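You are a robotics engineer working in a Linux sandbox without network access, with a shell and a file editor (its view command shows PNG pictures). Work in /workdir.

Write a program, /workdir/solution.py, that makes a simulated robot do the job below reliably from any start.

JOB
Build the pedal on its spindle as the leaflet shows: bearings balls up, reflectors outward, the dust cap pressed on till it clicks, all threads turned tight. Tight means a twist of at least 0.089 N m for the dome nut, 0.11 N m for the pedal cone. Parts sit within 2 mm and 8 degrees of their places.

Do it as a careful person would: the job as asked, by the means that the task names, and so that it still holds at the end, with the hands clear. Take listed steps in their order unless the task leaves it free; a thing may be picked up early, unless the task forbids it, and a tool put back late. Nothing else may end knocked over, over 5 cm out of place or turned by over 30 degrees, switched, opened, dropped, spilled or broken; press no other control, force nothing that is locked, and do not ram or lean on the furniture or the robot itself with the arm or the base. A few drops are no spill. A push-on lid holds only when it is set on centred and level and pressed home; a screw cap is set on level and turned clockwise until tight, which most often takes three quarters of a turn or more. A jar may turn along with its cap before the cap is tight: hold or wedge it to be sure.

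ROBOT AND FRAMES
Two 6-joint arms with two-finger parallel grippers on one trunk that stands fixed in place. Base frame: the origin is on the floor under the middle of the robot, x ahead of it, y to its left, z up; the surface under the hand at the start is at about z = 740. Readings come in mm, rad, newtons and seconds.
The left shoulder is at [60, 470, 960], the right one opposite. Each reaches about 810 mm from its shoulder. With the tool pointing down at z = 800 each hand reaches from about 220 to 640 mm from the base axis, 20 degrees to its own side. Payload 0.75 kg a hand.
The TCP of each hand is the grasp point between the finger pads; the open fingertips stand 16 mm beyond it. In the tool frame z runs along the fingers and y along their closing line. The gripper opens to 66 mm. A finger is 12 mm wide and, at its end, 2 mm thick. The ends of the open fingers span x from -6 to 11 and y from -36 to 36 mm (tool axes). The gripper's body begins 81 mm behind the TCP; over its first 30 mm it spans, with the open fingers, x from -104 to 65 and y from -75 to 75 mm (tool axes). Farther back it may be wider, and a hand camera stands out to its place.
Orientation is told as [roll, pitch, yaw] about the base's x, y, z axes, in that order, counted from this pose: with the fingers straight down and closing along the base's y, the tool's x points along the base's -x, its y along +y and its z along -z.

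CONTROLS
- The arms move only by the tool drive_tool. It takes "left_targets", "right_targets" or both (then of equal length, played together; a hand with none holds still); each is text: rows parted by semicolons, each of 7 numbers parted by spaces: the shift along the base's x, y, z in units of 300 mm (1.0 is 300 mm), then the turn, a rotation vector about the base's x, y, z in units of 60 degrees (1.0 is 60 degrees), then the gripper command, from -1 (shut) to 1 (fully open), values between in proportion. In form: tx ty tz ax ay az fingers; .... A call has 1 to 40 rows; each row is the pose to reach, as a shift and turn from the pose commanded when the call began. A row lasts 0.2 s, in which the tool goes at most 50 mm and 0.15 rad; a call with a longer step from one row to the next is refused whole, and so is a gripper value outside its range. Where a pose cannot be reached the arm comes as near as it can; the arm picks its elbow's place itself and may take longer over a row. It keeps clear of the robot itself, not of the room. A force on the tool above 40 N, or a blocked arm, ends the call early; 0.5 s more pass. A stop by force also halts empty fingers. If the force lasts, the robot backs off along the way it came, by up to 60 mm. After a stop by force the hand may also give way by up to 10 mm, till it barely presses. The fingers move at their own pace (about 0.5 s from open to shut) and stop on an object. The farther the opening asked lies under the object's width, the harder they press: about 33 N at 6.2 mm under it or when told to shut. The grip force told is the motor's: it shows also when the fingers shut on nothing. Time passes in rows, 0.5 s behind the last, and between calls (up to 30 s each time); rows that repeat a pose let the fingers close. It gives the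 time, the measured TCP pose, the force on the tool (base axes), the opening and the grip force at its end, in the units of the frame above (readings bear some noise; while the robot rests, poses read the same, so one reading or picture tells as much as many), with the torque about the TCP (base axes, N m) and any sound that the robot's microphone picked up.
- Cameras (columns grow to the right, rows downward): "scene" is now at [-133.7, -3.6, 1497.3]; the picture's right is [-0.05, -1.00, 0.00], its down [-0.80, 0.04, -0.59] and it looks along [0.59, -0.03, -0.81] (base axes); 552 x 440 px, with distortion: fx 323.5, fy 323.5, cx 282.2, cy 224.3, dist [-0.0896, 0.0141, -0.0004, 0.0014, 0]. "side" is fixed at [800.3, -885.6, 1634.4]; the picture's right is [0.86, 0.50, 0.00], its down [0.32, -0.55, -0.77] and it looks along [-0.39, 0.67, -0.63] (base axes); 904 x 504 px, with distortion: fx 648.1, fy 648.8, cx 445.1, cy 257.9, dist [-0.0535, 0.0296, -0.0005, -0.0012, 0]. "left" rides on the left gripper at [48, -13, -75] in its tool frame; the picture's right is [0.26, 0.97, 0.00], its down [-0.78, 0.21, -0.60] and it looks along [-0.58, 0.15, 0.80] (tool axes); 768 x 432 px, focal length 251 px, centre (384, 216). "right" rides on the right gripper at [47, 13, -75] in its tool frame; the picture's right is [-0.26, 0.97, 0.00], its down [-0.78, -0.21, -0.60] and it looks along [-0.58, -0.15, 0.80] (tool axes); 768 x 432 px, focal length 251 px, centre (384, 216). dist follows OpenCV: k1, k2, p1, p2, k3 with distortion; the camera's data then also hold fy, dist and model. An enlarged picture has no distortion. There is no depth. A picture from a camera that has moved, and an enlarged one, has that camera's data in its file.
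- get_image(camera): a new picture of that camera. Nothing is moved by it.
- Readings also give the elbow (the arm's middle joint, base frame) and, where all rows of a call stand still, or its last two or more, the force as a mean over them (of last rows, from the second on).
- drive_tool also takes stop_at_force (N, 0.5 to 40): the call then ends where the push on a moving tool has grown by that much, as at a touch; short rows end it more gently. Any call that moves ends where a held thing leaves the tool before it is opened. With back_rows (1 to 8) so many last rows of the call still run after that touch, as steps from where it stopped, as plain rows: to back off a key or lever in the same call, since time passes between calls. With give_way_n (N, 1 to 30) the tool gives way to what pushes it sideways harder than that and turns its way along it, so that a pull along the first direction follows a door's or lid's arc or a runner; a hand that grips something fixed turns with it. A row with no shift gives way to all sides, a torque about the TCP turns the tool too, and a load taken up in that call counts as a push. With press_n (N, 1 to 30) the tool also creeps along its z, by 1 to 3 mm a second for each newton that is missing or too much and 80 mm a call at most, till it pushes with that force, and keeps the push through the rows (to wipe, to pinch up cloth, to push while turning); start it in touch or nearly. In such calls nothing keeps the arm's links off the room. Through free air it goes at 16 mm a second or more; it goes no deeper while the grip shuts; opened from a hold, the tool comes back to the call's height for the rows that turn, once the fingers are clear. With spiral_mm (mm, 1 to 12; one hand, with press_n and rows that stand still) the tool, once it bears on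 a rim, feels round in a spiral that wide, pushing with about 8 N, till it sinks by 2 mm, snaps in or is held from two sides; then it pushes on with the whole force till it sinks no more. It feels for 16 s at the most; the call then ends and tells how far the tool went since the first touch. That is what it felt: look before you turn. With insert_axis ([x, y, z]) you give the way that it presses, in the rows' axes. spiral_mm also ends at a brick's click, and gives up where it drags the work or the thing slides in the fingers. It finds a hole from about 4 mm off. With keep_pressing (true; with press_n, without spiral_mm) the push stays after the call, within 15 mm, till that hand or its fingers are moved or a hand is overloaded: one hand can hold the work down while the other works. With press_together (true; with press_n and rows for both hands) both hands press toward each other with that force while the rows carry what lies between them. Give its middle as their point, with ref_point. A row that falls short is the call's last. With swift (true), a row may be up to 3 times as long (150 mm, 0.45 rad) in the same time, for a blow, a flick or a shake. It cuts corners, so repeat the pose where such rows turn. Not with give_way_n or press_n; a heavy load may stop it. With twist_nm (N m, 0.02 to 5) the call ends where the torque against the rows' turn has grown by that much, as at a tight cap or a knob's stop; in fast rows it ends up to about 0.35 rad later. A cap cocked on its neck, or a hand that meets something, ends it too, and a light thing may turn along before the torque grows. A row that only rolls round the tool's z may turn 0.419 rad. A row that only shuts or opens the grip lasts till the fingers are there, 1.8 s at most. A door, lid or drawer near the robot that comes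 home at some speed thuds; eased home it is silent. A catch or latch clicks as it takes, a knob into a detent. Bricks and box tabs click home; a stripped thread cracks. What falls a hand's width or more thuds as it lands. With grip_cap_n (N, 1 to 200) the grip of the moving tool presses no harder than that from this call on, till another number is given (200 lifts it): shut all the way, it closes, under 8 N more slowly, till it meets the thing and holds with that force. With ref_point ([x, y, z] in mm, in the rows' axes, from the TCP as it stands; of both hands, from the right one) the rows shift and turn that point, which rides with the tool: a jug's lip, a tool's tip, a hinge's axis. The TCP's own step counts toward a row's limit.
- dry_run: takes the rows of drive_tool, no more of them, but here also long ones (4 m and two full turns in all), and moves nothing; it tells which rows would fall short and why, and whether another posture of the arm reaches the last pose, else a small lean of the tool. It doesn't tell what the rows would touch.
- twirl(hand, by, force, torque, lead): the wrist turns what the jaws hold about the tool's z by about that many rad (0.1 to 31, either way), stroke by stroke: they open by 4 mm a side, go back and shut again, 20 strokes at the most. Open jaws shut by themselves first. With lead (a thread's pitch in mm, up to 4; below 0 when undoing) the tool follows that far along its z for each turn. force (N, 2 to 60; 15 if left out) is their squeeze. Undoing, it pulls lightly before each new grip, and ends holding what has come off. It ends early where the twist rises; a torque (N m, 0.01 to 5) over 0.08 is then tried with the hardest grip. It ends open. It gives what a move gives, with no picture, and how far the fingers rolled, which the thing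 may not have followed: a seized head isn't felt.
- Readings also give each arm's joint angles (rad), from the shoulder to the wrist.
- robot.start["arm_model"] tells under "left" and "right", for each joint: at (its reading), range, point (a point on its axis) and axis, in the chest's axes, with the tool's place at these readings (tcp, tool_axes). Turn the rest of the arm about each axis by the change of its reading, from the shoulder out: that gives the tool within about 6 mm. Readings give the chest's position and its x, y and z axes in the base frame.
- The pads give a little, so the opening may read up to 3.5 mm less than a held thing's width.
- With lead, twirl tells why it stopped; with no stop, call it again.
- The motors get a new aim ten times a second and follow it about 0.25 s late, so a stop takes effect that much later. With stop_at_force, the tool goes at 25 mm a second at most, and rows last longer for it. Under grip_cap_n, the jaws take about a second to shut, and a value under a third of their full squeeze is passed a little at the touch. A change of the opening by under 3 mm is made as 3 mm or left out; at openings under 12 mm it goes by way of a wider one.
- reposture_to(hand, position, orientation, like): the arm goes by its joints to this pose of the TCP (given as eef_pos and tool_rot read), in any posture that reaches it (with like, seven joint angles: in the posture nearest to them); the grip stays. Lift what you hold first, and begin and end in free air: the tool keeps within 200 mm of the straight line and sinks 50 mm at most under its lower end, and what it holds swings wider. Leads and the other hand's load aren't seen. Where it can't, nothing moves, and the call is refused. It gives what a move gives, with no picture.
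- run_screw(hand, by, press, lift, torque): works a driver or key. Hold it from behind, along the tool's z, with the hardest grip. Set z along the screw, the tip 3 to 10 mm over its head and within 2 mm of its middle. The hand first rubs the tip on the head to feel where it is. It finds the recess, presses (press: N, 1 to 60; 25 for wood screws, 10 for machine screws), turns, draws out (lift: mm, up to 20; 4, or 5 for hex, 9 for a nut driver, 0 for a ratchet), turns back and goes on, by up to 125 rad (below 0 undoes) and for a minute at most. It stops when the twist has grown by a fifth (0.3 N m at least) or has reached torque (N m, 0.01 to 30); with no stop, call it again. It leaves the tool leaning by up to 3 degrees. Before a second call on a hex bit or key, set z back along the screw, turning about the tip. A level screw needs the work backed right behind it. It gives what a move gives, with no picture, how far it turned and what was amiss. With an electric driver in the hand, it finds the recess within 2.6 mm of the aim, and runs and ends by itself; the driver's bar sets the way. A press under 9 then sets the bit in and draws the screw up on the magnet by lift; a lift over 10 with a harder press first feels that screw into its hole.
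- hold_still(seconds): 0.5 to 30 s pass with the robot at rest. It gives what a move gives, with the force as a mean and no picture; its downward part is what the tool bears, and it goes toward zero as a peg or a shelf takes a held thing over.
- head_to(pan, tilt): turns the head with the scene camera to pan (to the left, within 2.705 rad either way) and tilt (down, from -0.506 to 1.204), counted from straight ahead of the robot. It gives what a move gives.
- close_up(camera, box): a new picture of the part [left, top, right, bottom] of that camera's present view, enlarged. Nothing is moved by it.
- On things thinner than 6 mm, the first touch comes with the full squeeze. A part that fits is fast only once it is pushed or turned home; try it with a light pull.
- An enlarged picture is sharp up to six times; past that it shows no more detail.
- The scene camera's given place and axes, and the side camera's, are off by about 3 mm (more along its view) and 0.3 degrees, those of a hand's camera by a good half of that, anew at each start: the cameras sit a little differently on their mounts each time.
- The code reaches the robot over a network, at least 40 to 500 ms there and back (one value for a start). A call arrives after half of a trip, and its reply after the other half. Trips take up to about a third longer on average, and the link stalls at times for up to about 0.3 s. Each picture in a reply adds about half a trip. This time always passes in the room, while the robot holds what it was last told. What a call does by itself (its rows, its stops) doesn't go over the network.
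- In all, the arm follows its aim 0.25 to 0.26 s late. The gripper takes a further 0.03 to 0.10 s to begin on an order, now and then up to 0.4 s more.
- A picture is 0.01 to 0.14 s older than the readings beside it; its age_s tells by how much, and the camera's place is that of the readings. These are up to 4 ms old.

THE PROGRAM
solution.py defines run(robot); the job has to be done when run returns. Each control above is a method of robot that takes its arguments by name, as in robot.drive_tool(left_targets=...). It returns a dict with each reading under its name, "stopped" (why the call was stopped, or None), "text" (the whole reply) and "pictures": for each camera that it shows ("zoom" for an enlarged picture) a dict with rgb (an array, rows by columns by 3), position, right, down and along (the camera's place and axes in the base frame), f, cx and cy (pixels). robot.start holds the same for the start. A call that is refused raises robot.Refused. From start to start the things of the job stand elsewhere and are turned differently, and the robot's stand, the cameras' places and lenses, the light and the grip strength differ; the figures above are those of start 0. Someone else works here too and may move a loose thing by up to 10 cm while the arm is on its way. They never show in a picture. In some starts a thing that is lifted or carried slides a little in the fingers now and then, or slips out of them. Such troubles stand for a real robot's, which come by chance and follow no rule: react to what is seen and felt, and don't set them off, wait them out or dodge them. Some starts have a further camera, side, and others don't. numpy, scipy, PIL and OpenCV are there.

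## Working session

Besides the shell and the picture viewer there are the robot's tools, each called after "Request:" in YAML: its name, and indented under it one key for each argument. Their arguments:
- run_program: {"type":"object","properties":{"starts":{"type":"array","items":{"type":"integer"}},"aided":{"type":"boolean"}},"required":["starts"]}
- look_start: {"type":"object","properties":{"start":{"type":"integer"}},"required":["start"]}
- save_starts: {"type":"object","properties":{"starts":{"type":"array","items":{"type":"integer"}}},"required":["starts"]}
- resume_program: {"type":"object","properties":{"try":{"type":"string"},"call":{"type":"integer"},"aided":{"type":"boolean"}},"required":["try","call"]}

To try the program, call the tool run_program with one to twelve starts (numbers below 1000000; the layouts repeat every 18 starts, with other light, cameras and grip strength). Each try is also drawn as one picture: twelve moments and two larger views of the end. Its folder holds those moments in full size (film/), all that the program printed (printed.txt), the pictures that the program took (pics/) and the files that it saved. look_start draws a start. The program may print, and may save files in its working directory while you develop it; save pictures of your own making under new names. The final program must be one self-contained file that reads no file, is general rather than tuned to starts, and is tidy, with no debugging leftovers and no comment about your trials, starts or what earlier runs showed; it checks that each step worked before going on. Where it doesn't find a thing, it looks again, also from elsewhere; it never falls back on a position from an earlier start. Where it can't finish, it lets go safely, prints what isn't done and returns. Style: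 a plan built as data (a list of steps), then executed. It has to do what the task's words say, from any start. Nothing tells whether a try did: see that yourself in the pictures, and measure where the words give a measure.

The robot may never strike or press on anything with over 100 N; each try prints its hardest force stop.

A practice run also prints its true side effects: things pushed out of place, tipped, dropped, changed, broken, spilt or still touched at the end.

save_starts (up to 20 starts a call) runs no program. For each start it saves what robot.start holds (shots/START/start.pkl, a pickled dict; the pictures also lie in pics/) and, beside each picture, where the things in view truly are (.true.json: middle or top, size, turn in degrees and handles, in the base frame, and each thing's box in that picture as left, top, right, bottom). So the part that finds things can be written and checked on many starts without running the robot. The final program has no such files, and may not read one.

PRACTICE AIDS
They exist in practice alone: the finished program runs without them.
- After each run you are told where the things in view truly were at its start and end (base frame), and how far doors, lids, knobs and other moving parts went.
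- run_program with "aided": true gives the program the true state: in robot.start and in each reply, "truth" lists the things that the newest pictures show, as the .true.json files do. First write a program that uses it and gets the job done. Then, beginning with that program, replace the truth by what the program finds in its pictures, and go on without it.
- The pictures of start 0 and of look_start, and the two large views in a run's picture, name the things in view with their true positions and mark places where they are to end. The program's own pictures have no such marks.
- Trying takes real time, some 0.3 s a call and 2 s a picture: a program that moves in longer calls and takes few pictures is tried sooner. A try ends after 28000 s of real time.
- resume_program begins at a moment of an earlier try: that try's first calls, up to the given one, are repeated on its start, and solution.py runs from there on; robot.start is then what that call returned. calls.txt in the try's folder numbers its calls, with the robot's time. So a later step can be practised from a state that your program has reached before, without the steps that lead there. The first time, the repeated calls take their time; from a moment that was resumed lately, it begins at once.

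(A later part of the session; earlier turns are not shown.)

```bash
cd /workdir && cat src/60_planning.py src/80_plan.py
```

```text
# ---------------------------------------------------------------- planning moves

PLAY = 8.0      # the fingers open this much wider than a part
PAD_AXIS = (0.5, 0, 12.5)      # where the pads hold a part that the wrist is to turn
PAD_CORNERS = np.array([(-2, 0, FINGER_TIP), (9, 0, FINGER_TIP)])
GUARD = Body(guard_shape(), pose())
CLOCK = np.arange(12) * WHOLE / 12
UPRIGHT_REACH = 560.0       # from a shoulder to where a hand that points down works well on the pedal


class HemmedIn(Trouble):
    """A part lies where no hand can take it."""


class Room:
    """Tells how near a hand comes to the things about it."""

    def __init__(self, bench, *without):
        self.ground, self.bodies = bench.ground, [*bench.bodies(*without), GUARD]
        self.clouds = [body.cloud for body in self.bodies]
        self.boxes = np.array([(cloud.min(0), cloud.max(0)) for cloud in self.clouds])

    def gap(self, mover, enough):
        corners = mover.corners
        gap = min(enough, corners[:, 2].min() - TABLE)
        low, high = corners.min(0) - gap, corners.max(0) + gap
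        for k in np.flatnonzero(np.all((self.boxes[:, 0] < high) & (self.boxes[:, 1] > low), axis=1)):
            near = self.clouds[k][np.all((self.clouds[k] > low) & (self.clouds[k] < high), axis=1)]
            gap = min(gap, self.bodies[k].gap(corners).min(), mover.gap(near).min(initial=gap))
        return gap

    def gaps(self, hand, opening, load=None):
        """How far the fingers with their load, and the rest of the gripper, keep from everything."""
        riders = fingers_at(opening) + ([load] if load else [])
        return min(self.gap(body.moved(hand @ body.pose), 25) for body in riders), self.gap(Body(GRIPPER, hand), 30)

    def sunk(self, hand, opening):
        """How far the hand must rise for its fingertips to clear the ground as they shut."""
        halves = opening / 2 + 2, (opening - PLAY) / 2
        tips = carry(hand, np.vstack([PAD_CORNERS + (0, side * half, 0) for half in halves for side in FINGERS]))
        return max(0, (self.ground.height(tips) + 0.4 - tips[:, 2]).max())


@dataclass(eq=False)
class Move:
    """An arm takes a part and brings it to a goal."""
    grip: Grip
    hold: np.ndarray            # the hand in the part's axes
    pitch: float                # of the fingers against the part's axis
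    arm: Arm = None
    goal: np.ndarray = None
    cost: float = 0.0
    final: bool = False         # whether the goal is on the pedal

    @property
    def opening(self):
        return self.grip.width + PLAY


@cache
def holds(kind):
    """The moves, as yet without arm or goal, in which the hand itself clears the part."""
    found = []
    for grip, pitch in itertools.product(kind.grips, np.arange(-100, 101, 5 if kind.period == HALF else 10) * DEG):
        pad = PAD_AXIS if kind.threaded and not pitch else (3.5 + 3 * np.sin(2 * pitch), 0, 12.5)
        for yaw in grip.phase + np.arange(0, WHOLE - 0.01, grip.period or 15 * DEG):
            hold = pose(grip.point, tool_axes(yaw, pitch) @ rx(grip.cant)) @ inverse(pose(pad))
            cloud = carry(inverse(hold), kind.shape.cloud)
            if GRIPPER.gap(cloud).min() > 3 and all(finger.gap(cloud).min() > 1.5 for finger in fingers_at(grip.width + PLAY)):
                found.append(Move(grip, hold, pitch))
    return found


def slant(hand):
    """A cost for a hand that leans, above all with its camera low."""
    return 2.5 * np.arccos(min(1, -hand[2, 2])) ** 2 + 2 * min(0, hand[2, 0]) ** 2


def cheapest(moves, risk):
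    """The move whose cost and risk are least together, or None. Risks take time to reckon."""
    best = None
    for move in sorted(moves, key=lambda option: option.cost):
        if move.cost >= (best.cost - 0.3 if best else np.inf):
            break
        move.cost += risk(move)
        if move.cost < (best.cost if best else np.inf):
            best = move
    return best


class Planner:
    """Chooses the arm, the hold and the goal for one part."""

    def __init__(self, bench, part):
        self.bench, self.part, self.kind, self.room = bench, part, part.kind, Room(bench, part)
        self.known = {}

    def remembered(self, function, hand, *more):
        key = (function, np.int32(np.round(hand * 20)).tobytes(), more)
            self.known[key] = function(hand, *more)

    def effort(self, arm, hand):
        """A cost for an awkward pose, or one like those that went wrong."""
        again = sum(np.exp(-(norm((hand - snag) * (50, 50, 50, 1)) / 40) ** 2) for snag in self.part.snags)
        return self.remembered(arm.linkage.strain, hand) + slant(hand) + 1.5 * again

    def risk(self, hands, opening):
        """A cost for the tightest of these poses. A fingertip may just touch what is under it."""
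        worst = 0
        for hand in hands:
            fingers, gripper = self.remembered(self.room.gaps, raised(hand, 2), opening)
            if fingers < 0.8 or gripper < 5:
                return np.inf
            worst = max(worst, 5 * np.exp(-fingers / 0.8) * (fingers < 2.3) + 6 * np.exp(-gripper / 6))
        wider = self.remembered(self.room.gaps, raised(hands[0], 2), opening + 5)[0]
        return worst + 0.4 * max(0, 2 - wider)

    def risk_on_table(self, move, frame):
        hand = frame @ move.hold
        return self.risk([hand @ pose((0, 0, -back)) for back in (0, 20, 45, 70)] + [raised(hand, 35)], move.opening)

    def blindness(self, hand, move):
        """A cost that grows as the jig, seen past the fingers and the part, tells less about where the part is."""
        lens, part = move.arm.lens, Body(self.kind.shape, hand @ inverse(move.hold))
        sight, fingers = Sight([lens], hand @ move.arm.mount), [body.moved(hand @ body.pose) for body in fingers_at(move.grip.width)]
        points, _, normals, weights, _ = sight.samples(self.bench.jig, lens, [part, *fingers])
        rates = np.einsum("ni,nij->nj", normals, sight.pixel_rates(lens, points))
        rates = np.c_[rates, np.cross(points - part.place, rates)]
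        covariance = np.linalg.inv(rates.T * weights @ rates + np.eye(6) / 1000)
        return np.clip(0.8 * (np.trace(covariance[:2, :2]) - 1), 0, 10)

    def takings(self, frame):
        """The moves, as yet without a goal, that take the part from this pose."""
        for move in holds(self.kind):
            hand = frame @ move.hold
            up = unit(hand[2, :3] * (1, 0, 1))
            rise = self.room.sunk(hand, move.opening) / (hand[2, :3] @ up) if hand[2, 2] < -0.4 else np.inf
            depths = (carry(inverse(move.hold), move.grip.point) - PAD_CORNERS) @ up - rise
            for arm in self.bench.arms if max(depths) > move.grip.depth else []:
                depth = max(depths) if self.kind.period else np.mean(depths)
                cost = self.effort(arm, hand) + move.grip.cost + 2 / np.clip(depth, 0.3, 2) - 1
                if cost < np.inf:
                    yield replace(move, hold=move.hold @ pose(rise * up), arm=arm, cost=cost)

    def fitting(self, frame, seat, depth):
        """The best move from this pose straight on to the seat, which lies so deep under its entry."""
        period = 0 if self.kind.threaded else self.kind.period
        goals = [seat @ upright(0, 0, 0, yaw) for yaw in np.arange(0, WHOLE - 0.01, period or 30 * DEG)]
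        moves = [replace(move, goal=goal, final=True, cost=move.cost + 1.5 * self.effort(move.arm, raised(goal @ move.hold, depth + 6)))
                 for move in self.takings(frame) if move.grip.fits and abs(move.pitch) < (0.01 if self.kind.threaded else 1.3) for goal in goals]
        for move in moves if self.kind.threaded else []:
            move.cost += 0.5 * (move.arm.linkage.joints(move.goal @ move.hold)[5] + 1)      # leaves room for a long first stroke

        def risk(move):
            hands = [raised(move.goal @ move.hold, height) for height in (min(depth, self.kind.drop), 8 + depth / 2, 8 + depth)]
            tightness = self.risk_on_table(move, frame) + self.risk(hands, move.opening)
            return tightness + (self.blindness(raised(hands[2], -8), move) if tightness < np.inf else 0)

        return cheapest(moves, risk)

    def free_spots(self):
        """Places well apart where the part may be put down, those that both arms reach best first."""
        radius = self.kind.radius
        spots = np.mgrid[240:640:10, -450:450:10, TABLE:TABLE + 1].reshape(3, -1).T
        clear = KDTree(np.vstack(self.room.clouds)[:, :2]).query(spots[:, :2])[0] - radius
        spots = spots[(clear > 18) & (clear < 70) & (self.bench.foreign.query(spots)[0] > radius + 30)]
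        farthest = np.max([norm(spots - arm.linkage.shoulder, axis=1) for arm in self.bench.arms], axis=0)
        chosen = []
        for spot in spots[np.argsort(farthest + 0.3 * norm(spots - self.part.place, axis=1))]:
            if all(norm(spot - other) > 25 + radius for other in chosen):
                chosen.append(spot)
                yield spot

    def put_at(self, move, spot, axes, onward):
        """The move with a goal on the table."""
        goal = self.remembered(self.resting, pose(spot, axes))
        effort = self.effort(move.arm, goal @ move.hold)
        drop = self.room.sunk(goal @ move.hold, move.opening) if effort < np.inf else 0
        return replace(move, goal=raised(goal, drop), final=False, cost=move.cost + effort + onward + 0.2 * drop)

    def resting(self, frame):
        return self.room.ground.rested(self.kind.shape, frame[:3, :3], frame[None, :3, 3])[0]

    def standing(self, moves, onward):
        """The best of these moves with a goal at which the part is left upright; onward lists poses and their costs."""
        options = []
        for move, (frame, cost) in itertools.product(moves, onward):
            leans = (move.pitch, np.clip(move.pitch, -0.35, 0.35), move.pitch + 0.25, move.pitch - 0.25)
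            for tilt in np.unique(np.clip(move.pitch - np.array(leans), -self.kind.tip, self.kind.tip)):
                axes = turn(tilt * (frame @ move.hold)[:3, 1]) @ frame[:3, :3]
                options.append(self.put_at(move, frame[:3, 3], axes, cost + 3 * abs(tilt)))
        return cheapest(options, lambda move: self.risk_on_table(move, move.goal))

    def putting_away(self, move):
        """This move, with a goal on the table."""
        spots = itertools.islice(self.free_spots(), 30)
        move = self.standing([replace(move, cost=0)], [(upright(*spot, yaw), 0) for spot in spots for yaw in CLOCK])
        if not move:
            raise Trouble(f"no place to put the {self.part.name} down was found")
        return move

    def relays(self, deed):
        """For each spot from which the deed could be done: the poses in which the part could stand there, with their costs."""
        for spot in itertools.islice(self.free_spots(), 50):
            count = round(self.kind.period / CLOCK[1]) or 1
            sequels = [deed(self.resting(upright(*spot, yaw))) for yaw in CLOCK[:count]]
            if any(sequels):
                yield [(upright(*spot, yaw), sequel.cost + 2) for yaw, sequel in zip(CLOCK, itertools.cycle(sequels)) if sequel]

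    def safe_takings(self, frame):
        """The best taking for each arm, grip and pitch."""
        groups = {}
        for move in self.takings(frame):
            groups.setdefault((move.arm, move.grip, move.pitch), []).append(move)
        return list(filter(None, (cheapest(group, lambda move: self.risk_on_table(move, frame)) for group in groups.values())))

    def tipping(self, frame):
        """The best move that stands the part on its rim where it is."""
        options = []
        for move, tilt, yaw in itertools.product(self.safe_takings(frame), (QUARTER, 82 * DEG), CLOCK):
            axes = rz(yaw) @ turn(np.copysign(tilt, move.pitch) * move.hold[:3, 1])
            options.append(self.put_at(move, frame[:3, 3], axes, 10 * (QUARTER - tilt)))
        return cheapest(options, lambda move: self.risk_on_table(move, move.goal))

    def turning(self, frame):
        """The best move that leaves a lying part where it can be taken by its top end."""
        moves, options = self.safe_takings(frame), []
        for spot, yaw in itertools.product(itertools.islice(self.free_spots(), 8), CLOCK):
            axes = rz(yaw) @ frame[:3, :3]
            there = self.resting(pose(spot, axes))
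            sequel = cheapest([move for move in self.takings(there) if abs(move.pitch) < 0.9 + self.kind.tip / 2],
                              lambda move: self.risk_on_table(move, there))
            options += [self.put_at(move, spot, axes, sequel.cost) for move in moves if sequel]
        return cheapest(options, lambda move: self.risk_on_table(move, move.goal))

    def next_move(self, seat, depth):
        """Straight on to the pedal, or over on its rim if it is inverted; unless another place serves better for that."""
        def deed(frame):
            return self.tipping(frame) if self.part.inverted else self.fitting(frame, seat, depth)

        direct = deed(self.part.pose)
        if direct and direct.cost < 7 + 6 * self.part.inverted:
            return direct
        relay = self.standing(self.safe_takings(self.part.pose), sum(itertools.islice(self.relays(deed), 8), []))
        if not direct and not relay and self.part.lying:
            relay = self.turning(self.part.pose)
        if not direct and not relay:
            raise HemmedIn(f"no way to take the {self.part.name} was found")
        return min(filter(None, (direct, relay)), key=lambda move: move.cost)

    def dragging(self):
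        """A move in which the shut fingertips bear on the part's back and draw it into the open, or within reach."""
        part, cloud, others = self.part, self.part.cloud, np.vstack(self.room.clouds)
        things = KDTree(others[others[:, 2] > cloud[:, 2].min() + 2, :2])
        top = np.r_[part.middle[:2], cloud[np.argsort(norm((cloud - part.middle)[:, :2], axis=1))[:len(cloud) // 3], 2].max()]
        grip, moves = Grip(carry(inverse(part.pose), top), 8.0, 0), []
        for way in (length * heading(yaw) for length in (24, 48) for yaw in CLOCK):
            ranges = [things.query((cloud + way * share)[:, :2])[0] for share in (0.2, 0.4, 0.7, 1)]
            reach = min(norm((top + way - arm.linkage.shoulder)[:2]) for arm in self.bench.arms)
            gain = 10 * np.sqrt(np.minimum(ranges, 30)).mean() - 0.1 * max(0, abs(reach - 400) - 100)
            gain -= 90 * (self.bench.foreign.query(cloud + way)[0].min() < 25)
            for arm, yaw, lean in itertools.product(self.bench.arms, CLOCK, (0, 0.3, 0.6)):
                hand = pose(top, tool_axes(yaw, lean)) @ pose((-3.5, 0, -FINGER_TIP))
                cost = self.effort(arm, hand) + self.effort(arm, shifted(hand, way)) - gain
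                moves.append(Move(grip, inverse(part.pose) @ hand, lean, arm, shifted(part.pose, way), cost))
        move = cheapest(moves, lambda option: self.risk([raised(frame @ option.hold, 4) for frame in (part.pose, option.goal)], grip.width))
        if not move:
            raise Trouble(f"the {part.name} cannot be reached")
        return move

    def tamping(self, seat, ready):
        """A move in which the fingertips bear on the part's top, as squarely as can be; one arm stands ready."""
        grip, moves = Grip((0, 0, self.kind.top[0]), self.kind.top[1], 0), []
        yaws = np.arange(0, WHOLE - 0.01, HALF if self.kind.period else 5 * DEG)
        for arm, pitch, yaw in itertools.product(self.bench.arms, np.arange(-30, 31, 5) * DEG, yaws):
            hold = pose(grip.point, tool_axes(yaw, pitch))
            hold = hold @ inverse(pose((3.5 - 5 * np.clip(12 * hold[2, 0], -1, 1), 0, FINGER_TIP + 0.5)))
            turn = norm(difference(seat @ hold, arm.hand)[3:]) if arm is ready else 2
            moves.append(Move(grip, hold, pitch, arm, seat, self.effort(arm, raised(seat @ hold, 20)) + 20 * abs(pitch) + turn))
        move = cheapest(moves, lambda option: self.risk([raised(seat @ option.hold, 7)], option.opening)
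                        + self.risk([raised(seat @ option.hold, 2)], grip.width))
        if not move:
            raise Trouble(f"the {self.part.name} cannot be reached")
        return move

    def towing(self):
        """A straight slide of the jig to where the arms work better on it, or None."""
        jig = self.part
        ways = np.mgrid[-250:101:10, -200:201:10, 0:1].reshape(3, -1).T.astype(float)
        studs = carry(jig.pose, [(-STUD_OFFSET, 0, 0), (STUD_OFFSET, 0, 0)]) + ways[:, None]
        left, right = (norm((studs - arm.linkage.shoulder)[..., :2], axis=2).max(1) - UPRIGHT_REACH for arm in self.bench.arms)
        shared = 4 * np.maximum(right, 0) + 1.2 * np.maximum(left, 0)
        handed_over = 4 * np.maximum(left, 0) + 0.7 * abs(right - 115) + 120
        margins = self.bench.foreign.query(carry(jig.pose, box(94, 70, 0)) + ways[:, None])[0].min(1)
        costs = np.minimum(shared, handed_over) + 0.7 * np.maximum(38 - margins, 0) + 0.05 * norm(ways, axis=1) + 30 * ways.any(1)
        base = jig.cloud[jig.cloud[:, 2] < TABLE + 1][::2, :2]
        things = KDTree(np.vstack(self.room.clouds)[:, :2])
        at_first, takings = things.query(base)[0].min(), list(self.takings(jig.pose))
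        for k in np.argsort(costs):
            way, length = ways[k], norm(ways[k])
            if not length:
                break
            stations = np.arange(length, 0, -12)
            if margins[k] > 6 and all(things.query(base + way[:2] * gone / length)[0].min() > min(12, at_first - 1 + gone / 15) for gone in stations):
                goal = shifted(jig.pose, way)
                moves = [replace(move, goal=goal, cost=move.cost + self.effort(move.arm, goal @ move.hold)
                                 - 3 * abs((goal @ move.hold)[:3, 1] @ way) / length) for move in takings]
                move = cheapest(moves, lambda option: self.risk_on_table(option, jig.pose) + self.risk_on_table(option, option.goal))
                if move:
                    return move
        return None


# ---------------------------------------------------------------- the plan

@dataclass
class Gate:
    """An edge that a part must pass on its way down."""
    z: float                # above the table
    aim: float              # how near the part must be aimed there


@dataclass
class Step:
    title: str
    worker: type
    kind: Kind = None       # the part that is fitted
    x: float = 0.0          # its seat on the jig: along it,
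    z: float = 0.0          # and above the table
    gates: tuple = ()
    guide: Kind = JIG       # what it goes on
    turns: float = 0.0      # of its thread
    twist: float = 0.0      # N m at the wrist, which include the wrist's friction and that of the hand's side load

    @property
    def depth(self):
        return self.gates[0].z - self.z

    @property
    def seat(self):
        return upright(self.x, 0, self.z, HALF * (self.x < 0))


SPINDLE, SHOULDER, LIPS = Gate(129.0, 0.6), Gate(114.0, 0.3), Gate(46.7, 0.5)
STUD, SLOT, CUP = Gate(122.6, 0.4), Gate(110.3, 0.3), Gate(119.0, 0.3)
PLAN = [
    Step("find the parts", Surveyor),
    Step("bring the jig within reach", Hauler),
    Step("fit the seal", Fitter, SEAL, 0, 34.3, (SPINDLE, SHOULDER)),
    Step("fit the inner bearing", Fitter, BEARING, 0, 36.9, (SPINDLE, SHOULDER)),
    Step("fit the studded plate", Fitter, STUDDED_PLATE, 0, 42.0, (SPINDLE, SHOULDER, LIPS)),
    Step("fit the barrel", Fitter, BARREL, 0, 45.0, (SPINDLE, SHOULDER)),
    Step("fit the first tread block", Fitter, BLOCK, 32.0, 45.0, (STUD,), STUDDED_PLATE),
    Step("fit the second tread block", Fitter, BLOCK, -32.0, 45.0, (STUD,), STUDDED_PLATE),
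    Step("fit the first reflector", Fitter, REFLECTOR, 41.3, 51.0, (SLOT,), BLOCK),
    Step("fit the second reflector", Fitter, REFLECTOR, -41.3, 51.0, (SLOT,), BLOCK),
    Step("fit the outer plate", Fitter, OUTER_PLATE, 0, 111.0, (SPINDLE, STUD), STUDDED_PLATE),
    Step("fit the first washer", Fitter, WASHER, 32.0, 114.0, (STUD,), OUTER_PLATE),
    Step("fit the second washer", Fitter, WASHER, -32.0, 114.0, (STUD,), OUTER_PLATE),
    Step("screw on the first dome nut", Screwer, NUT, 32.0, 115.6, (STUD,), OUTER_PLATE, 6.5, 0.28),
    Step("screw on the second dome nut", Screwer, NUT, -32.0, 115.6, (STUD,), OUTER_PLATE, 6.5, 0.28),
    Step("fit the outer bearing", Fitter, BEARING, 0, 114.9, (SPINDLE, CUP)),
    Step("screw on the cone", Screwer, CONE, 0, 120.1, (SPINDLE,), JIG, 4.2, 0.28),
    Step("press on the dust cap", Snapper, CAP, 0, 114.8, (SPINDLE,)),
]


def run(robot):
    bench = Bench(robot)
    for count, step in enumerate(PLAN):
        if not step.worker(bench, step).carry_out():
            print("Not done: " + "; ".join(left.title for left in PLAN[count:]))
            return
    print("The pedal is built.")
```

```bash
cd /workdir && sed -n 1,340p src/70_skills.py
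```

```text
# ---------------------------------------------------------------- handling things

ATTEMPTS = 7
CRUISE = TABLE + 170      # at this height the fingers pass over all the parts and the spindle


class Worker:
    """Carries out one step of the plan, looking as it goes. It finds both arms parked and leaves them so."""

    def __init__(self, bench, step):
        self.bench, self.step = bench, step
        self.arm, self.move = bench.arms[0], None

    def work(self):
        raise NotImplementedError

    def carry_out(self):
        """Does the work, starting over after each mishap. Tells whether it got done."""
        mishaps = (Trouble, self.bench.robot.Refused, ValueError)
        for attempt in range(ATTEMPTS):
            try:
                if attempt:
                    self.recover(attempt)
                self.work()
                self.park()
                return True
            except mishaps as mishap:
                print(f"{self.step.title}: {mishap}")
        for action in (self.unload, self.park):
            with suppress(*mishaps):
                action()
        return False

    def unload(self):
        self.release()

    def recover(self, attempt):
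        self.unload()
        self.park()
        self.bench.track_landmarks()

    def travel(self, goal):
        """A quick move to the goal by the lowest way that keeps clear of everything."""
        arm, room = self.arm, Room(self.bench)
        ends, routes = (arm.hand, goal), []

        def margin(q):
            hand = arm.linkage.real(arm.linkage.forward(q))
            wanted = min(20, *(0.4 * norm(difference(hand, end) * [1, 1, 0.5, 80, 80, 80]) for end in ends))
            return min(room.gaps(hand, max(arm.gap, arm.opening), arm.load)) - wanted

        lowest = CRUISE if norm((goal - arm.hand)[:2, 3]) > 100 else min(end[2, 3] for end in ends)
        for level, inward in itertools.product(np.r_[lowest, lowest + 20:1030:25], (0, 60)):
            vias = [shifted(end, (-inward * (end[0, 3] > 380), 0, max(0, level - end[2, 3]))) for end in ends]
            path = arm.route(*[via for via, end in zip(vias, ends) if norm(via - end) > 1], goal)
            routes.append((min(map(margin, path[:-2]), default=0), path))
            if routes[-1][0] >= 0:
                break
        expect(arm.follow(max(routes, key=lambda route: route[0])[1]))

    def withdraw(self, distance):
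        expect(self.arm.glide(self.arm.hand @ pose((0, 0, -distance)), 9))

    def park(self):
        arm = self.arm
        if not arm.load and Room(self.bench).gaps(arm.hand, arm.gap)[0] < 6:
            self.withdraw(30)
        if norm(arm.hand - arm.home) > 60:
            self.travel(arm.home)
        arm.go_home()

    def use(self, arm):
        if arm is not self.arm and norm(self.arm.hand - self.arm.home) > 60:
            self.park()
        if arm is not self.arm or norm(arm.hand - arm.home) < 60:
            arm.go_home()       # a stop of the other arm may have shifted its aim
        self.arm = arm

    def scout(self, part):
        """Looks for a part from straight above with the hands' cameras, first where it was last."""
        bench = self.bench
        areas = [np.array([x, y, TABLE]) for x, y in (part.place[:2], *itertools.product((290, 440, 590), range(-480, 481, 160)))]
        for middle in sorted(areas, key=lambda area: norm(area - part.place)):
            views = [(arm, pose(middle + 290 * UP, tool_axes(azimuth, 0.15)) @ inverse(arm.mount))
                     for arm in bench.arms for azimuth in np.arange(24) * WHOLE / 24]
            arm, hand = min(views, key=lambda view: view[0].linkage.strain(view[1]))
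            if arm.linkage.strain(hand) < np.inf and min(Room(bench).gaps(hand, FULL_OPENING)) > 20:
                self.use(arm)
                arm.opening = FULL_OPENING
                self.travel(hand)
                body = bench.match(part, bench.look(arm, bench.landmark_near(middle), middle + box(210, 220, 0), 0))
                if body.support > FOUND:
                    return part.adopt(body)
        raise Trouble(f"the {part.name} was not found")

    def approach(self, part, plan):
        """Brings a hand before the part, and plans anew until the part lies as the plan took it to."""
        for _ in range(4):
            self.move, planned, inverted = plan(), part.corners, part.inverted
            self.use(self.move.arm)
            self.arm.opening = self.move.opening + 12
            self.travel(part.pose @ self.move.hold @ pose((0, 0, -65)))
            self.bench.study(self.arm, part, afresh=True)
            moved = max(2 * KDTree(planned).query(part.corners)[0].max(), norm(planned - part.corners, axis=1).max())
            if moved < 8 and part.inverted == inverted:
                return
        raise Trouble(f"the {part.name} could not be made out")

    def grasp(self, part):
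        arm, move = self.arm, self.move
        arm.opening = move.opening
        for back, across, up, tilt in ((20, 1.5, 4, 2), (0, 0.8, 1.3 - move.grip.depth / 4, 1.2)):
            expect(arm.glide(part.pose @ move.hold @ pose((0, 0, -back - 2)), 10))
            self.bench.study(arm, part, afresh=False)
            arm.settle(part.pose @ move.hold @ pose((0, 0, -back)), across=across, up=up, tilt=tilt)
        low = Room(self.bench).sunk(raised(part.pose @ move.hold, -1.1), move.opening)
        if low:     # it is taken with the fingertips on the ground, and lightly, or it would pop out of them
            arm.dip((0, 0, FINGER_TIP), 1.6)
        part.handled = True
        arm.set_fingers(move.grip.width - (3.5 if low and not part.kind.period else part.kind.squeeze))
        if not self.gripping or arm.gap > move.grip.width + 1.5:
            raise Trouble(f"the fingers missed the {part.name}")

    @property
    def gripping(self):
        """Whether the part keeps the fingers apart; they may have slackened without losing it."""
        return self.arm.gap > max(1.5, self.move.grip.width - (4.5 if self.arm.read("gripper_force") > 2 else 1.5))

    def pick(self, part, lift):
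        self.grasp(part)
        arm, pinch = self.arm, pose(self.move.grip.point, self.move.hold[:3, :3])
        held = inverse(arm.hand) @ part.pose @ pinch
        held = pose(held[:3, 3] * (1, 0, 1), swung(held, 1, (0, 1, 0))[:3, :3]) @ inverse(pinch)
        arm.part, arm.load = part, part.moved(held)
        expect(arm.glide(raised(arm.hand, lift), 5))
        self.check_load(afresh=True)

    def check_load(self, sight=None, afresh=False):
        """Finds how the part sits between the fingers. It may slide and tip, but a large change must show clearly."""
        arm, load, grip = self.arm, self.arm.load, self.move.grip
        if not self.gripping:
            raise Trouble(f"the {load.name} left the fingers")
        view = Sight([sight.pictures[-1] if sight else arm.picture(carry(arm.hand, load.surroundings(8)))], arm.mount)
        screens = fingers_at(arm.gap) + [body.moved(inverse(arm.hand) @ body.pose) for body in (self.bench.jig, *self.bench.fitted)]
        tip, proof = (0.6, 0.2) if grip.point[2] > 20 else (3, 0.1)
        play = doubt_at(np.diag([1.0, 0.25, 1.0, tip * DEG, 3 * DEG, DEG]) ** 2, load.place - carry(load.pose, grip.point))
        best = load.moved(spread=play / 100)
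        fit([view], [best], screens, (3,))
        for doubtful in (1, 9):
            body = load.moved(spread=doubtful * play)
            gain = settle_on(view, [body], body, screens) - best.support
            if gain > min(0.1 * norm(body.place - load.place), proof) * (not afresh):
                best = body
            if best.support > 0.5:
                break
        if best.support < 0.35:
            raise Trouble(f"the {load.name} does not sit right in the fingers")
        load.pose, load.support = best.pose, best.support
        if tilt_of(self.move.hold @ load.pose) > 0.4:
            raise Trouble(f"the {load.name} has swung round in the fingers")

    def release(self, opening=None):
        arm = self.arm
        if arm.part:
            arm.part.pose, arm.part.spread = arm.hand @ arm.load.pose, doubt(2, 2, 3, 3)
        arm.part = arm.load = None
        if self.move:
            arm.set_fingers(opening or max(arm.opening, self.move.opening))

    def put_down(self):
        """Leaves the held part at the move's goal on the table."""
        arm, bench, goal, part = self.arm, self.bench, self.move.goal, self.arm.part
        self.travel(raised(goal @ inverse(arm.load.pose), 25))
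        bench.look(arm, bench.landmark_near(goal[:3, 3]), needed=0)
        with suppress(Trouble):
            self.check_load()
        expect(arm.glide(raised(goal, 7) @ inverse(arm.load.pose)))
        arm.settle(raised(goal, 5) @ inverse(arm.load.pose), arm.load.place, across=3, up=1.5, tilt=0.8)
        arm.dip(arm.load.place, (arm.hand @ arm.load.pose - goal)[2, 3] + 1)
        self.release()
        part.pose = bench.ground.rested(part.shape, part.kind.settled(goal[:3, :3]), part.middle[None])[0]
        part.spread, part.perches = doubt(5, 0, 0, 5 * bool(part.kind.period or part.lying)), []
        part.note_ends(part.inverted)
        self.withdraw(65)
        bench.study(arm, part, afresh=True)


class Surveyor(Worker):
    """Finds the things on the table."""

    def work(self):
        self.bench.survey()

    def recover(self, attempt):
        self.park()


class Hauler(Worker):
    """Slides the jig along the table, by its collar, to where the arms work well on it."""

    def work(self):
        for _ in range(6):
            move = Planner(self.bench, self.bench.jig).towing()
            if not move:
                break
            self.tow(move)

    def tow(self, move):
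        jig = self.bench.jig
        self.approach(jig, lambda: move)
        self.grasp(jig)
        arm = self.arm
        start, hold = arm.hand, inverse(jig.pose) @ arm.hand
        for _ in range(2):
            way = (move.goal @ hold - arm.hand)[:3, 3] * (1, 1, 0)
            if norm(way) > 8 and arm.gap > move.grip.width - 1:
                goal = pose([*(arm.hand[:2, 3] + unit(way)[:2] * min(50, norm(way))), start[2, 3]], start[:3, :3])
                arm.glide(goal, 9, free=False, push=10 * unit(way) + 4 * UP)
        self.release()
        moved = arm.hand @ inverse(hold)
        jig.pose = upright(*moved[:2, 3], TABLE, yaw_of(moved))
        self.withdraw(100)
        self.park()
        self.bench.track_landmarks()


# ---------------------------------------------------------------- fitting parts

HARDEST_PUSH = 32.0     # N
STROKE_END = 2.6        # the wrist turns threads between this angle and its opposite


def likeliest_hole(misses):
    """Where a hole most likely lies from where it was seen, given the places at which a part did not go in."""
    places = np.mgrid[-10:11, -10:11, 0:1].reshape(3, -1).T / 5

    def nearness(spot, spread=0.5):
        return np.exp(-0.5 * (norm((places - spot)[:, :2], axis=1) / spread) ** 2)

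    belief = nearness(0, 0.6) * np.prod([1 - 0.7 * nearness(miss) for miss in misses], axis=0)
    return max(places, key=lambda spot: belief @ nearness(spot))


class Fitter(Worker):
    """Fetches a part, slips it on and presses it home."""

    def __init__(self, bench, step):
        super().__init__(bench, step)
        loose = [part for part in bench.parts if part.kind is step.kind and part.seat is None]
        self.part = max(loose, key=lambda part: part.found)
        self.site = None        # the part's seat on the jig, turned as the hand brings it
        self.seat = None        # and where that was last seen
        self.height = None      # how far above the seat the part was left, once it is on
        self.delivery = None    # the move that took it toward the pedal, while it may be there

    def work(self):
        if self.height is None:
            if not self.arm.load:
                self.fetch()
            self.put_on()
        if self.part.seat is None:
            self.finish()
        self.part.pose, self.part.seat = self.bench.jig.pose @ self.site, self.site

    def fetch(self):
        """Takes the part up, by way of a better place on the table if need be."""
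        bench, part, step = self.bench, self.part, self.step
        for _ in range(6):
            try:
                self.approach(part, lambda: Planner(bench, part).next_move(bench.jig.pose @ step.seat, step.depth))
            except HemmedIn:
                if self.is_on(part.pose):
                    raise
                self.drag()
                continue
            if self.move.final:
                self.seat, self.site = self.move.goal, inverse(bench.jig.pose) @ self.move.goal
            self.pick(part, 30 + step.depth * self.is_on(part.pose))
            if self.move.final:
                self.delivery = self.move
                return
            self.put_down()
        raise Trouble(f"the {part.name} could not be taken as it must go on")

    def drag(self):
        """Draws the part away from what hems it in, unless a close look shows that it can be taken after all."""
        bench, part, step = self.bench, self.part, self.step
        self.approach(part, lambda: Planner(bench, part).dragging())
        with suppress(HemmedIn):
            Planner(bench, part).next_move(bench.jig.pose @ step.seat, step.depth)
            return
        arm, hand, way = self.arm, part.pose @ self.move.hold, (self.move.goal - part.pose)[:3, 3] * (1, 1, 0)
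        part.handled, part.perches = True, []
        expect(arm.glide(raised(hand, 6), 10, opening=self.move.grip.width))
        arm.settle(raised(hand, 4), across=1.5, up=2, tilt=3)
        for goal in (hand, shifted(hand, way)):
            expect(arm.glide(goal, 3, free=False, push=-4 * UP))
        self.withdraw(65)
        part.pose, part.spread = shifted(part.pose, 0.8 * way), doubt(6, 2, 3, 15)
        bench.study(arm, part, afresh=True)

    def is_on(self, frame, above=0.0):
        """Whether the part, at this pose, is on its spindle, stud or slot."""
        offset = (frame - self.bench.jig.pose @ self.step.seat)[:3, 3]
        return norm(offset[:2]) < 3 and -3 < offset[2] < self.step.depth + above

    @property
    def carrying(self):
        """Whether the part is in the fingers and can be taken away, being at most just started on its way down."""
        start = 0 if self.part.kind.threaded else 6
        return bool(self.arm.load) and self.gripping and not self.is_on(self.arm.hand @ self.arm.load.pose, -start)

    def unload(self):
        if not self.carrying:
            return self.release()
        self.delivery, self.move = None, Planner(self.bench, self.part).putting_away(replace(self.move, hold=inverse(self.arm.load.pose)))
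        self.put_down()

    def recover(self, attempt):
        """Gets the hand clear, with the part if that may do, and finds out where things are."""
        bench, part = self.bench, self.part
        part.snags.append(self.arm.hand)
        if not (self.carrying and self.move.final and attempt % 2):
            self.unload()
        self.park()
        was_on, self.height = self.height is not None, None
        bench.track_landmarks()
        if self.arm.load or part.seat is not None:
            return
        if self.delivery and norm((part.place - bench.jig.place)[:2]) < 110 and self.seen_on():
            height = max(0, part.corners[:, 2].max() - carry(self.seat, part.shape.corners)[:, 2].max())
            if not was_on or height < 1.5 or part.kind.threaded or part.kind.tight:
                self.height = height
            return
        self.park()
        if not bench.seek(part, bench.glance(around(part.place, 130))) or attempt % 3 == 0:
            self.scout(part)

    def seen_on(self):
        """Goes to look whether the part has stayed on the pedal."""
```

```bash
cd /workdir && sed -n 341,700p src/70_skills.py
```

```text
        self.move, self.seat, last = self.delivery, self.bench.jig.pose @ self.site, self.part.pose
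        self.use(self.move.arm)
        self.travel(raised(self.seat, self.step.depth + 25) @ self.move.hold)
        if self.unseated(self.step.depth) == np.inf or not self.is_on(self.part.pose, 2):
            self.delivery, self.part.pose = None, last
        return bool(self.delivery)

    def inspect(self):
        """Looks at the held part and at what it goes on."""
        arm, bench = self.arm, self.bench
        held = arm.load.moved(arm.hand @ arm.load.pose)
        sight = bench.look(arm, bench.jig, np.vstack([held.surroundings(6), around(held.place - 8 * UP, 20)]))
        self.check_load(sight)
        guide, self.seat = bench.guide(self.step), bench.jig.pose @ self.site
        if guide is not bench.jig:
            nominal = bench.jig.pose @ guide.seat
            last, guide.pose = guide.pose, nominal
            seen = bench.refit(sight, guide, doubt(0.5, 0.15, 0.2, 2))
            guide.pose = seen.pose if seen.support > 0.5 else last
            self.seat = guide.pose @ inverse(nominal) @ self.seat

    @property
    def offset(self):
        """How far the held part is from its seat."""
        return (self.arm.hand @ self.arm.load.pose - self.seat)[:3, 3]

    @property
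    def steerable(self):
        """Whether the wrist stays bent, and so keeps all its freedoms, with the held part upright."""
        return self.arm.linkage.joints(raised(self.seat, self.offset[2]) @ inverse(self.arm.load.pose))[4] > 0.13

    def line_up(self, spot, aim):
        """Hovers just over a spot, told from the seat, until a look confirms the aim. Tells where it is headed."""
        arm = self.arm
        for again in range(4):
            above = arm.swung_up(shifted(self.seat, spot) @ inverse(arm.load.pose), arm.load.place, 3)
            if norm(arm.miss(above, arm.load.place)[:3]) > 4:
                expect(arm.glide(raised(above, 0.5)))
            if arm.settle(above, arm.load.place, aim * (1 + 0.3 * again), up=1.5) and again:
                break
            self.inspect()
            if self.offset[2] < spot[2] - 2.2:
                break
        return (arm.swung_up(arm.hand, arm.load.place, spot[2] - self.offset[2]) @ arm.load.pose - self.seat)[:3, 3]

    def lowest(self):
        """How near to its seat the held part can be taken before the hand meets something."""
        hand, room = self.seat @ inverse(self.arm.load.pose), Room(self.bench)
        for level in np.arange(0, 22, 0.5):
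            fingers, gripper = room.gaps(raised(hand, level), self.move.grip.width)
            if fingers > 0.3 and gripper > 5:
                break
        return level

    def backs_off(self):
        """Lifts the held part a little, and tells whether it came; a tight fit does not."""
        start = self.arm.hand
        expect(self.arm.glide(raised(start, 6), free=False))
        return (self.arm.hand - start)[2, 3] > 2.5

    def pass_gate(self, gate):
        """Takes the held part down past an edge on which it could catch. Tells whether the hand can go on with it."""
        arm, height, misses = self.arm, gate.z - self.step.z, []
        centres_itself = gate is not self.step.gates[0] and self.part.kind.tries
        while len(misses) < (centres_itself or 10) and self.steerable:
            headed = self.line_up(likeliest_hole(misses) + height * UP, gate.aim)
            if self.lowest() > height:
                return False
            arm.dip(arm.load.place, self.offset[2] - height + min(4.5, height))
            self.inspect()
            aside, past = norm(self.offset[:2]), height - self.offset[2]
            if aside < 1.8 and self.part.kind.threaded or aside < 2.5 and past > max(2.2, 1.3 + aside):
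                return True
            misses.append(headed)
            if len(misses) == centres_itself or not self.backs_off():
                return False
        if centres_itself:
            return False
        raise Trouble(f"the {self.part.name} would not go on")

    def descend(self, level):
        """Lowers the held part, in stages too short to strip it from the fingers. Tells whether it got this low."""
        arm, stuck = self.arm, 0
        for _ in range(25):
            if self.offset[2] < level + 1.2 or stuck > 1:
                break
            stage = max(self.offset[2] - 11, level - 0.7)
            expect(arm.glide(raised(self.seat, stage) @ inverse(arm.load.pose), 4, free=False, push=-1.5 * UP))
            if self.offset[2] > stage + 5:
                stuck = 0 if self.backs_off() else stuck + 1
                self.inspect()
            elif stage < level:
                break
        return self.offset[2] < level + 5

    def engage(self):
        """Brings the held part over its place and past the gates. Tells whether the hand can go on with it."""
        step = self.step
        self.travel(raised(self.bench.jig.pose @ self.site, step.depth + 22) @ inverse(self.arm.load.pose))
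        self.inspect()
        for gate in step.gates:
            level = gate.z - step.z + 7
            if gate is not step.gates[0] and self.offset[2] > level + 6:
                if not self.descend(level):
                    return False
                self.inspect()
            if not self.pass_gate(gate):
                return False
        return True

    def put_on(self):
        if self.engage() and not self.part.kind.tight:
            self.descend(self.lowest())
        self.height = max(self.offset[2], 0)
        self.release()

    def push_down(self, goal):
        """Takes the hand straight down to the goal, pushing the harder the more it is held up, and firmly at last."""
        arm, force, stalls = self.arm, 0.0, 0
        for _ in range(50):
            height = (arm.hand - goal)[2, 3]
            stage = max(height - min(9, HARDEST_PUSH + 4 - force), -1)
            arm.glide(raised(goal, stage), 4, free=False, push=-min(force + 6 * (height < 1), HARDEST_PUSH) * UP)
            reached = (arm.hand - goal)[2, 3]
            stalls = stalls + 1 if force == HARDEST_PUSH and reached > height - 0.3 else 0
            if self.pressed(height) or stalls == 2:
                return
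            force = np.clip(force + np.clip(0.7 * (reached - stage - 0.5), -5, 5) + 2 * (stage < 0), 0, HARDEST_PUSH)

    def pressed(self, height):
        return height < 1

    def tamp(self):
        """Presses the part home with the fingertips, and tells how far short of that they stayed."""
        move = Planner(self.bench, self.part).tamping(self.seat, self.arm)
        goal, tip = move.goal @ move.hold, carry(inverse(move.hold), move.grip.point)
        self.use(move.arm)
        arm = self.arm
        arm.opening = move.opening + 6
        if norm(arm.miss(goal, tip) * [1, 1, 0, 30, 30, 30]) > 5:
            self.travel(raised(goal, self.height + 25))
            self.bench.look(arm, self.bench.jig)
        expect(arm.glide(raised(goal, self.height + 5)))
        self.bench.look(arm, self.bench.jig, around(carry(arm.hand, tip), 25))
        arm.settle(raised(goal, self.height + 5), tip, across=0.7, up=2)
        arm.set_fingers(move.grip.width)
        self.push_down(goal)
        short = max(0, -arm.miss(goal, tip)[2])
        expect(arm.glide(raised(arm.hand, 6), free=False, opening=move.opening + 12))
        self.withdraw(20)
        return short

    def unseated(self, height):
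        """Looks how far the part is from its seat; it may have stayed this high above it, and askew."""
        bench, part, fits = self.bench, self.part, []
        part.pose, askew = raised(self.seat, height / 2), np.clip(30 / part.shape.bounds[0][2], 2, 14)
        sight = bench.look(self.arm, bench.jig, part.surroundings(10 + height / 2))
        starts = [(level, np.zeros(3)) for level in np.arange(0, height + 1.5, 3)]
        starts += [(height - 3, 0.7 * heading(yaw)) for yaw in CLOCK[::2] if askew == 14 and height > 3]
        steel = sight.pictures[-1].colours[[STEEL]] * (part.kind is BEARING)      # the empty cup has a bearing's outline
        for level, tilt in starts:
            part.pose = raised(self.seat, level) @ pose(axes=turn(tilt))
            body = bench.refit(sight, part, doubt(0.5, 1.5, askew if level else 2, 4), 4 if part.kind is NUT else 1)
            colour = 0.45 if level else 0.3 if body.support < 0.72 else 0.08       # steel may mirror the table
            if body.support > 0.5 and sight.likeness(body, bench.bodies(part), 1 - steel) > colour:
                fits.append((body.support + 0.07 * (not level) - 0.1 * norm(tilt), body))
        part.pose = self.seat
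        if not fits:
            return np.inf
        part.adopt(max(fits, key=lambda entry: entry[0])[1])
        miss = difference(part.pose, self.seat)
        return norm(miss[:5] * [0.6, 0.6, 1 if miss[2] > 0 else 0.5, 12, 12])

    def finish(self):
        if self.height < self.part.kind.drop + 8 and not self.part.kind.tight:
            self.withdraw(25)
            if self.unseated(self.height) < 1.3 and self.pressed(0):
                return
        for _ in range(3):
            felt, seen = self.tamp(), self.unseated(3)
            if (2 * felt + seen) / 3 < 1.5:
                return
            if seen == np.inf:
                break
            self.height = felt
        raise Trouble(f"the {self.part.name} is not in its seat")


class Snapper(Fitter):
    """Fits a part that clicks when it is home."""

    def put_on(self):
        for arm in self.bench.arms:
            arm.sounds = ""
        super().put_on()

    def pressed(self, height):
        return any(sound in arm.sounds for arm in self.bench.arms for sound in ("snap", "click"))

    def finish(self):
        super().finish()
        if not self.pressed(0):
            print(f"{self.step.title}: it is in its seat and was pressed hard, but no click was heard")


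class Screwer(Fitter):
    """Fits a threaded part and turns it tight. One whose ends look alike may take only the other way up."""

    turns = 0.0         # that the part has been given
    taken_at = None     # the hand's reading when it last took the part

    @property
    def loose(self):
        """An opening in which the fingers turn freely about the part."""
        return 2 * self.part.kind.radius + 5.5

    @property
    def holds_fast(self):
        """Whether the part sits squarely in the fingers and is not working its way out of them."""
        arm = self.arm
        return bool(arm.load) and abs(arm.gap + 1 - self.move.grip.width) < 1.3 and norm((arm.told - self.taken_at)[:2, 3]) < 2.2

    def put_on(self):
        self.engage()
        self.height = self.offset[2]

    def regrip(self):
        """Lets the part go, turns the wrist back and takes the part again."""
        arm, bench, part, centred = self.arm, self.bench, self.part, self.arm.hand
        hold = pose(self.move.grip.point, self.move.hold[:3, :3]) @ inverse(pose(PAD_AXIS))
        self.release(self.loose)
        if norm((centred - self.seat)[:2, 3]) > 2.8:
            self.withdraw(18)
        else:
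            arm.settle(raised(centred, 0.5), across=1.5, up=2, tilt=2)
        expect(arm.roll(-SIXTH * ((arm.q[5] + STROKE_END + 0.1) // SIXTH)))
        for _ in range(2):
            part.pose = upright(*self.seat[:2, 3], part.place[2], yaw_of(part.pose))
            seen = bench.refit(bench.look(arm, bench.jig, part.surroundings(10)), part, doubt(0.7, 1, 1, 5), 3)
            if seen.support < FOUND:
                raise Trouble(f"the {part.name} came off its thread")
            alike = (upright(*seen.place, yaw_of(seen.pose) + yaw) for yaw in np.arange(0, WHOLE, part.kind.period or DEG))
            part.pose = min(alike, key=lambda frame: norm((frame @ hold - arm.hand)[:3, :3]))
            hand = part.pose @ hold
            if (arm.hand - hand)[2, 3] < 9:
                break
            expect(arm.glide(raised(hand, 6)))
        arm.settle(hand, across=0.6, up=0.7)
        arm.set_fingers(self.move.grip.width - (4 if part.kind.period else 9))
        arm.part, arm.load = part, part.moved(inverse(arm.hand) @ part.pose)

    def stroke(self):
        """Turns the held part as far as the wrist goes, slowly and firmly near its seat. Tells whether it met resistance."""
        arm, start, resisted = self.arm, self.arm.q[5], False
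        pace, limit, opening = (0.04, 0.12, 0) if self.offset[2] < 2 else (0.3, 0.07, arm.opening)
        arm.set_fingers(opening, bearing=6)
        while arm.q[5] < STROKE_END - 0.1 and self.holds_fast and not resisted:
            angle = min(STROKE_END - arm.q[5], 21.5 * pace)
            resisted = arm.roll(angle, pace, THREAD_PITCH * angle / WHOLE, twist_nm=limit) or arm.twist > limit + 0.07
        self.turns += (arm.q[5] - start) / WHOLE
        return resisted

    def tighten(self):
        """Turns on in small steps with the hardest grip, and tells whether the wrist then bears the step's twist."""
        arm, felt = self.arm, [0.1]
        arm.set_fingers(0, bearing=6)
        while len(felt) < 15 and self.holds_fast:
            arm.roll(np.clip(0.2 * (self.step.twist - felt[-1]), 0.012, 0.035))
            felt.append(arm.twist)
            if np.mean(felt[-2:]) > self.step.twist:
                return True
        return False

    def turn_home(self):
        """Turns the part until it has borne the twist in two grips running. Tells whether it did."""
        self.turns, borne = 0.0, 0
        for _ in range(28):
            self.taken_at = self.arm.told
            if self.holds_fast:
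                borne = borne + 1 if (borne or self.stroke()) and self.offset[2] < 3 and self.tighten() else 0
            if borne == 2 or self.turns > self.step.turns + 1.7 and not borne:
                break
            self.regrip()
        return borne == 2

    def take_off(self):
        """Lifts off a part that found no thread, and leaves it on the table to be turned over."""
        self.regrip()
        expect(self.arm.glide(raised(self.arm.hand, 25), 3, free=False))
        self.inspect()
        self.part.inverted = self.carrying
        self.unload()

    def finish(self):
        part = self.part
        if not self.turn_home():
            if part.kind.reversible and self.offset[2] < 3:
                self.take_off()
            raise Trouble(f"the {part.name} would not turn tight")
        self.release(self.loose)
        self.withdraw(25)
        if self.unseated(0) > 1.8:
            raise Trouble(f"the {part.name} is not in its seat")
```

```bash
cd /workdir && awk 'length>120{print FILENAME":"FNR}' src/*.py | grep -v 25_models | tr '\n' ' '; cat ed.py; cat exp/ld.py; cat exp/dump.py; cat exp/two.sh; cat exp/e10.py
```

```text
src/30_fit.py:31 src/30_fit.py:36 src/30_fit.py:107 src/30_fit.py:122 src/30_fit.py:187 src/30_fit.py:188 src/30_fit.py:251 src/40_arm.py:96 src/40_arm.py:129 src/40_arm.py:190 src/40_arm.py:232 src/40_arm.py:248 src/40_arm.py:275 src/40_arm.py:317 src/40_arm.py:322 src/40_arm.py:327 src/40_arm.py:331 src/45_finding.py:70 src/45_finding.py:71 src/45_finding.py:94 src/45_finding.py:108 src/45_finding.py:113 src/45_finding.py:118 src/45_finding.py:121 src/45_finding.py:124 src/45_finding.py:154 src/45_finding.py:166 src/50_bench.py:24 src/50_bench.py:44 src/50_bench.py:58 src/50_bench.py:61 src/50_bench.py:87 src/50_bench.py:88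 src/50_bench.py:105 src/50_bench.py:111 src/50_bench.py:114 src/50_bench.py:130 src/50_bench.py:146 src/50_bench.py:163 src/50_bench.py:164 src/50_bench.py:174 src/50_bench.py:176 src/50_bench.py:181 src/60_planning.py:69 src/60_planning.py:127 src/60_planning.py:151 src/60_planning.py:152 src/60_planning.py:154 src/60_planning.py:157 src/60_planning.py:205 src/60_planning.py:210 src/60_planning.py:217 src/60_planning.py:239 src/60_planning.py:257 src/60_planning.py:268 src/60_planning.py:281 src/60_planning.py:293 src/60_planning.py:297 src/60_planning.py:306 src/60_planning.py:310 src/70_skills.py:82 src/70_skills.py:144 src/70_skills.py:146 src/70_skills.py:316 src/70_skills.py:500 src/70_skills.py:561 src/70_skills.py:582 src/70_skills.py:593 def sub(f,a,b,n=1):
    f='/workdir/'+f; s=open(f).read(); assert a in s,(f,a); open(f,'w').write(s.replace(a,b,n))
def between(f,a,b,new):
    f='/workdir/'+f; s=open(f).read(); i=s.index(a); j=s.index(b,i) if b else len(s); open(f,'w').write(s[:i]+new+s[j:])
import pickle, cv2, numpy as np
def load(run):
    L=[]
    with open(f'/workdir/runs/{run}/log.pkl','rb') as f:
        while True:
            try: L.append(pickle.load(f))
            except EOFError: break
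    return L
def pic(e,k=None):
    p=dict(e['pics'][k] if k else list(e['pics'].values())[0]); p['rgb']=cv2.imdecode(p['png'],1); return p
"replays runs with their own program and dumps the worker before each look of interest: dumps/RUN/N_method.pkl"
from rp import *
for run in sys.argv[1:]:
    d=f'/workdir/dumps/{run}'; os.system(f'rm -rf {d}'); os.makedirs(d); os.chdir(d)
    G={'__name__':'__main__'}; exec(compile(open(f'/workdir/runs/{run}/solution.py').read(),'sol','exec'),G)
    G['_draw']=lambda *a,**k:None
    def rec(s,name,kw,r):
        if 'truth' in r: G['Rec'].truth=r['truth']
        if G['Rec'].n>1800: raise KeyError
    G['Rec']._rec=rec
    def dumper(name):
        def f(w,*a,**k):
            b=getattr(w,'bench',w)
            for arm in b.arms: arm.reply={k:v for k,v in arm.reply.items() if k!='pictures'}
            with open(f"{G['Rec'].n:04d}_{name}.pkl",'wb') as f: G['_P'](f).dump((w,a,k))
        return f
    for c,name in(('Fitter','inspect'),('Fitter','unseated'),('Worker','travel'),('Bench','study'),('Bench','track_landmarks'),('Fitter','recover')): G['_wrap'](G[c],name,dumper(name))
    G['_wrap'](G['Sight'],'likeness',None,lambda s,r,st,b,*a,**k: sys._getframe(2).f_code.co_name=='unseated' and G['say'](f"LIKE {b.name} {b.support:.2f} {r:.2f} level {sys._getframe(2).f_locals['level']:.0f}"))
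    G['run'](Replay(run))
#!/bin/bash
# two.sh "cmd1" "cmd2": both at once
timeout 560 bash -c "$1" > /tmp/a.txt 2>&1 & timeout 560 bash -c "$2" > /tmp/b.txt 2>&1; wait; cat /tmp/a.txt /tmp/b.txt
_run=run
def run(robot):
    try: _run(Rec(robot))
    except Exception: say(_tb.format_exc())
```

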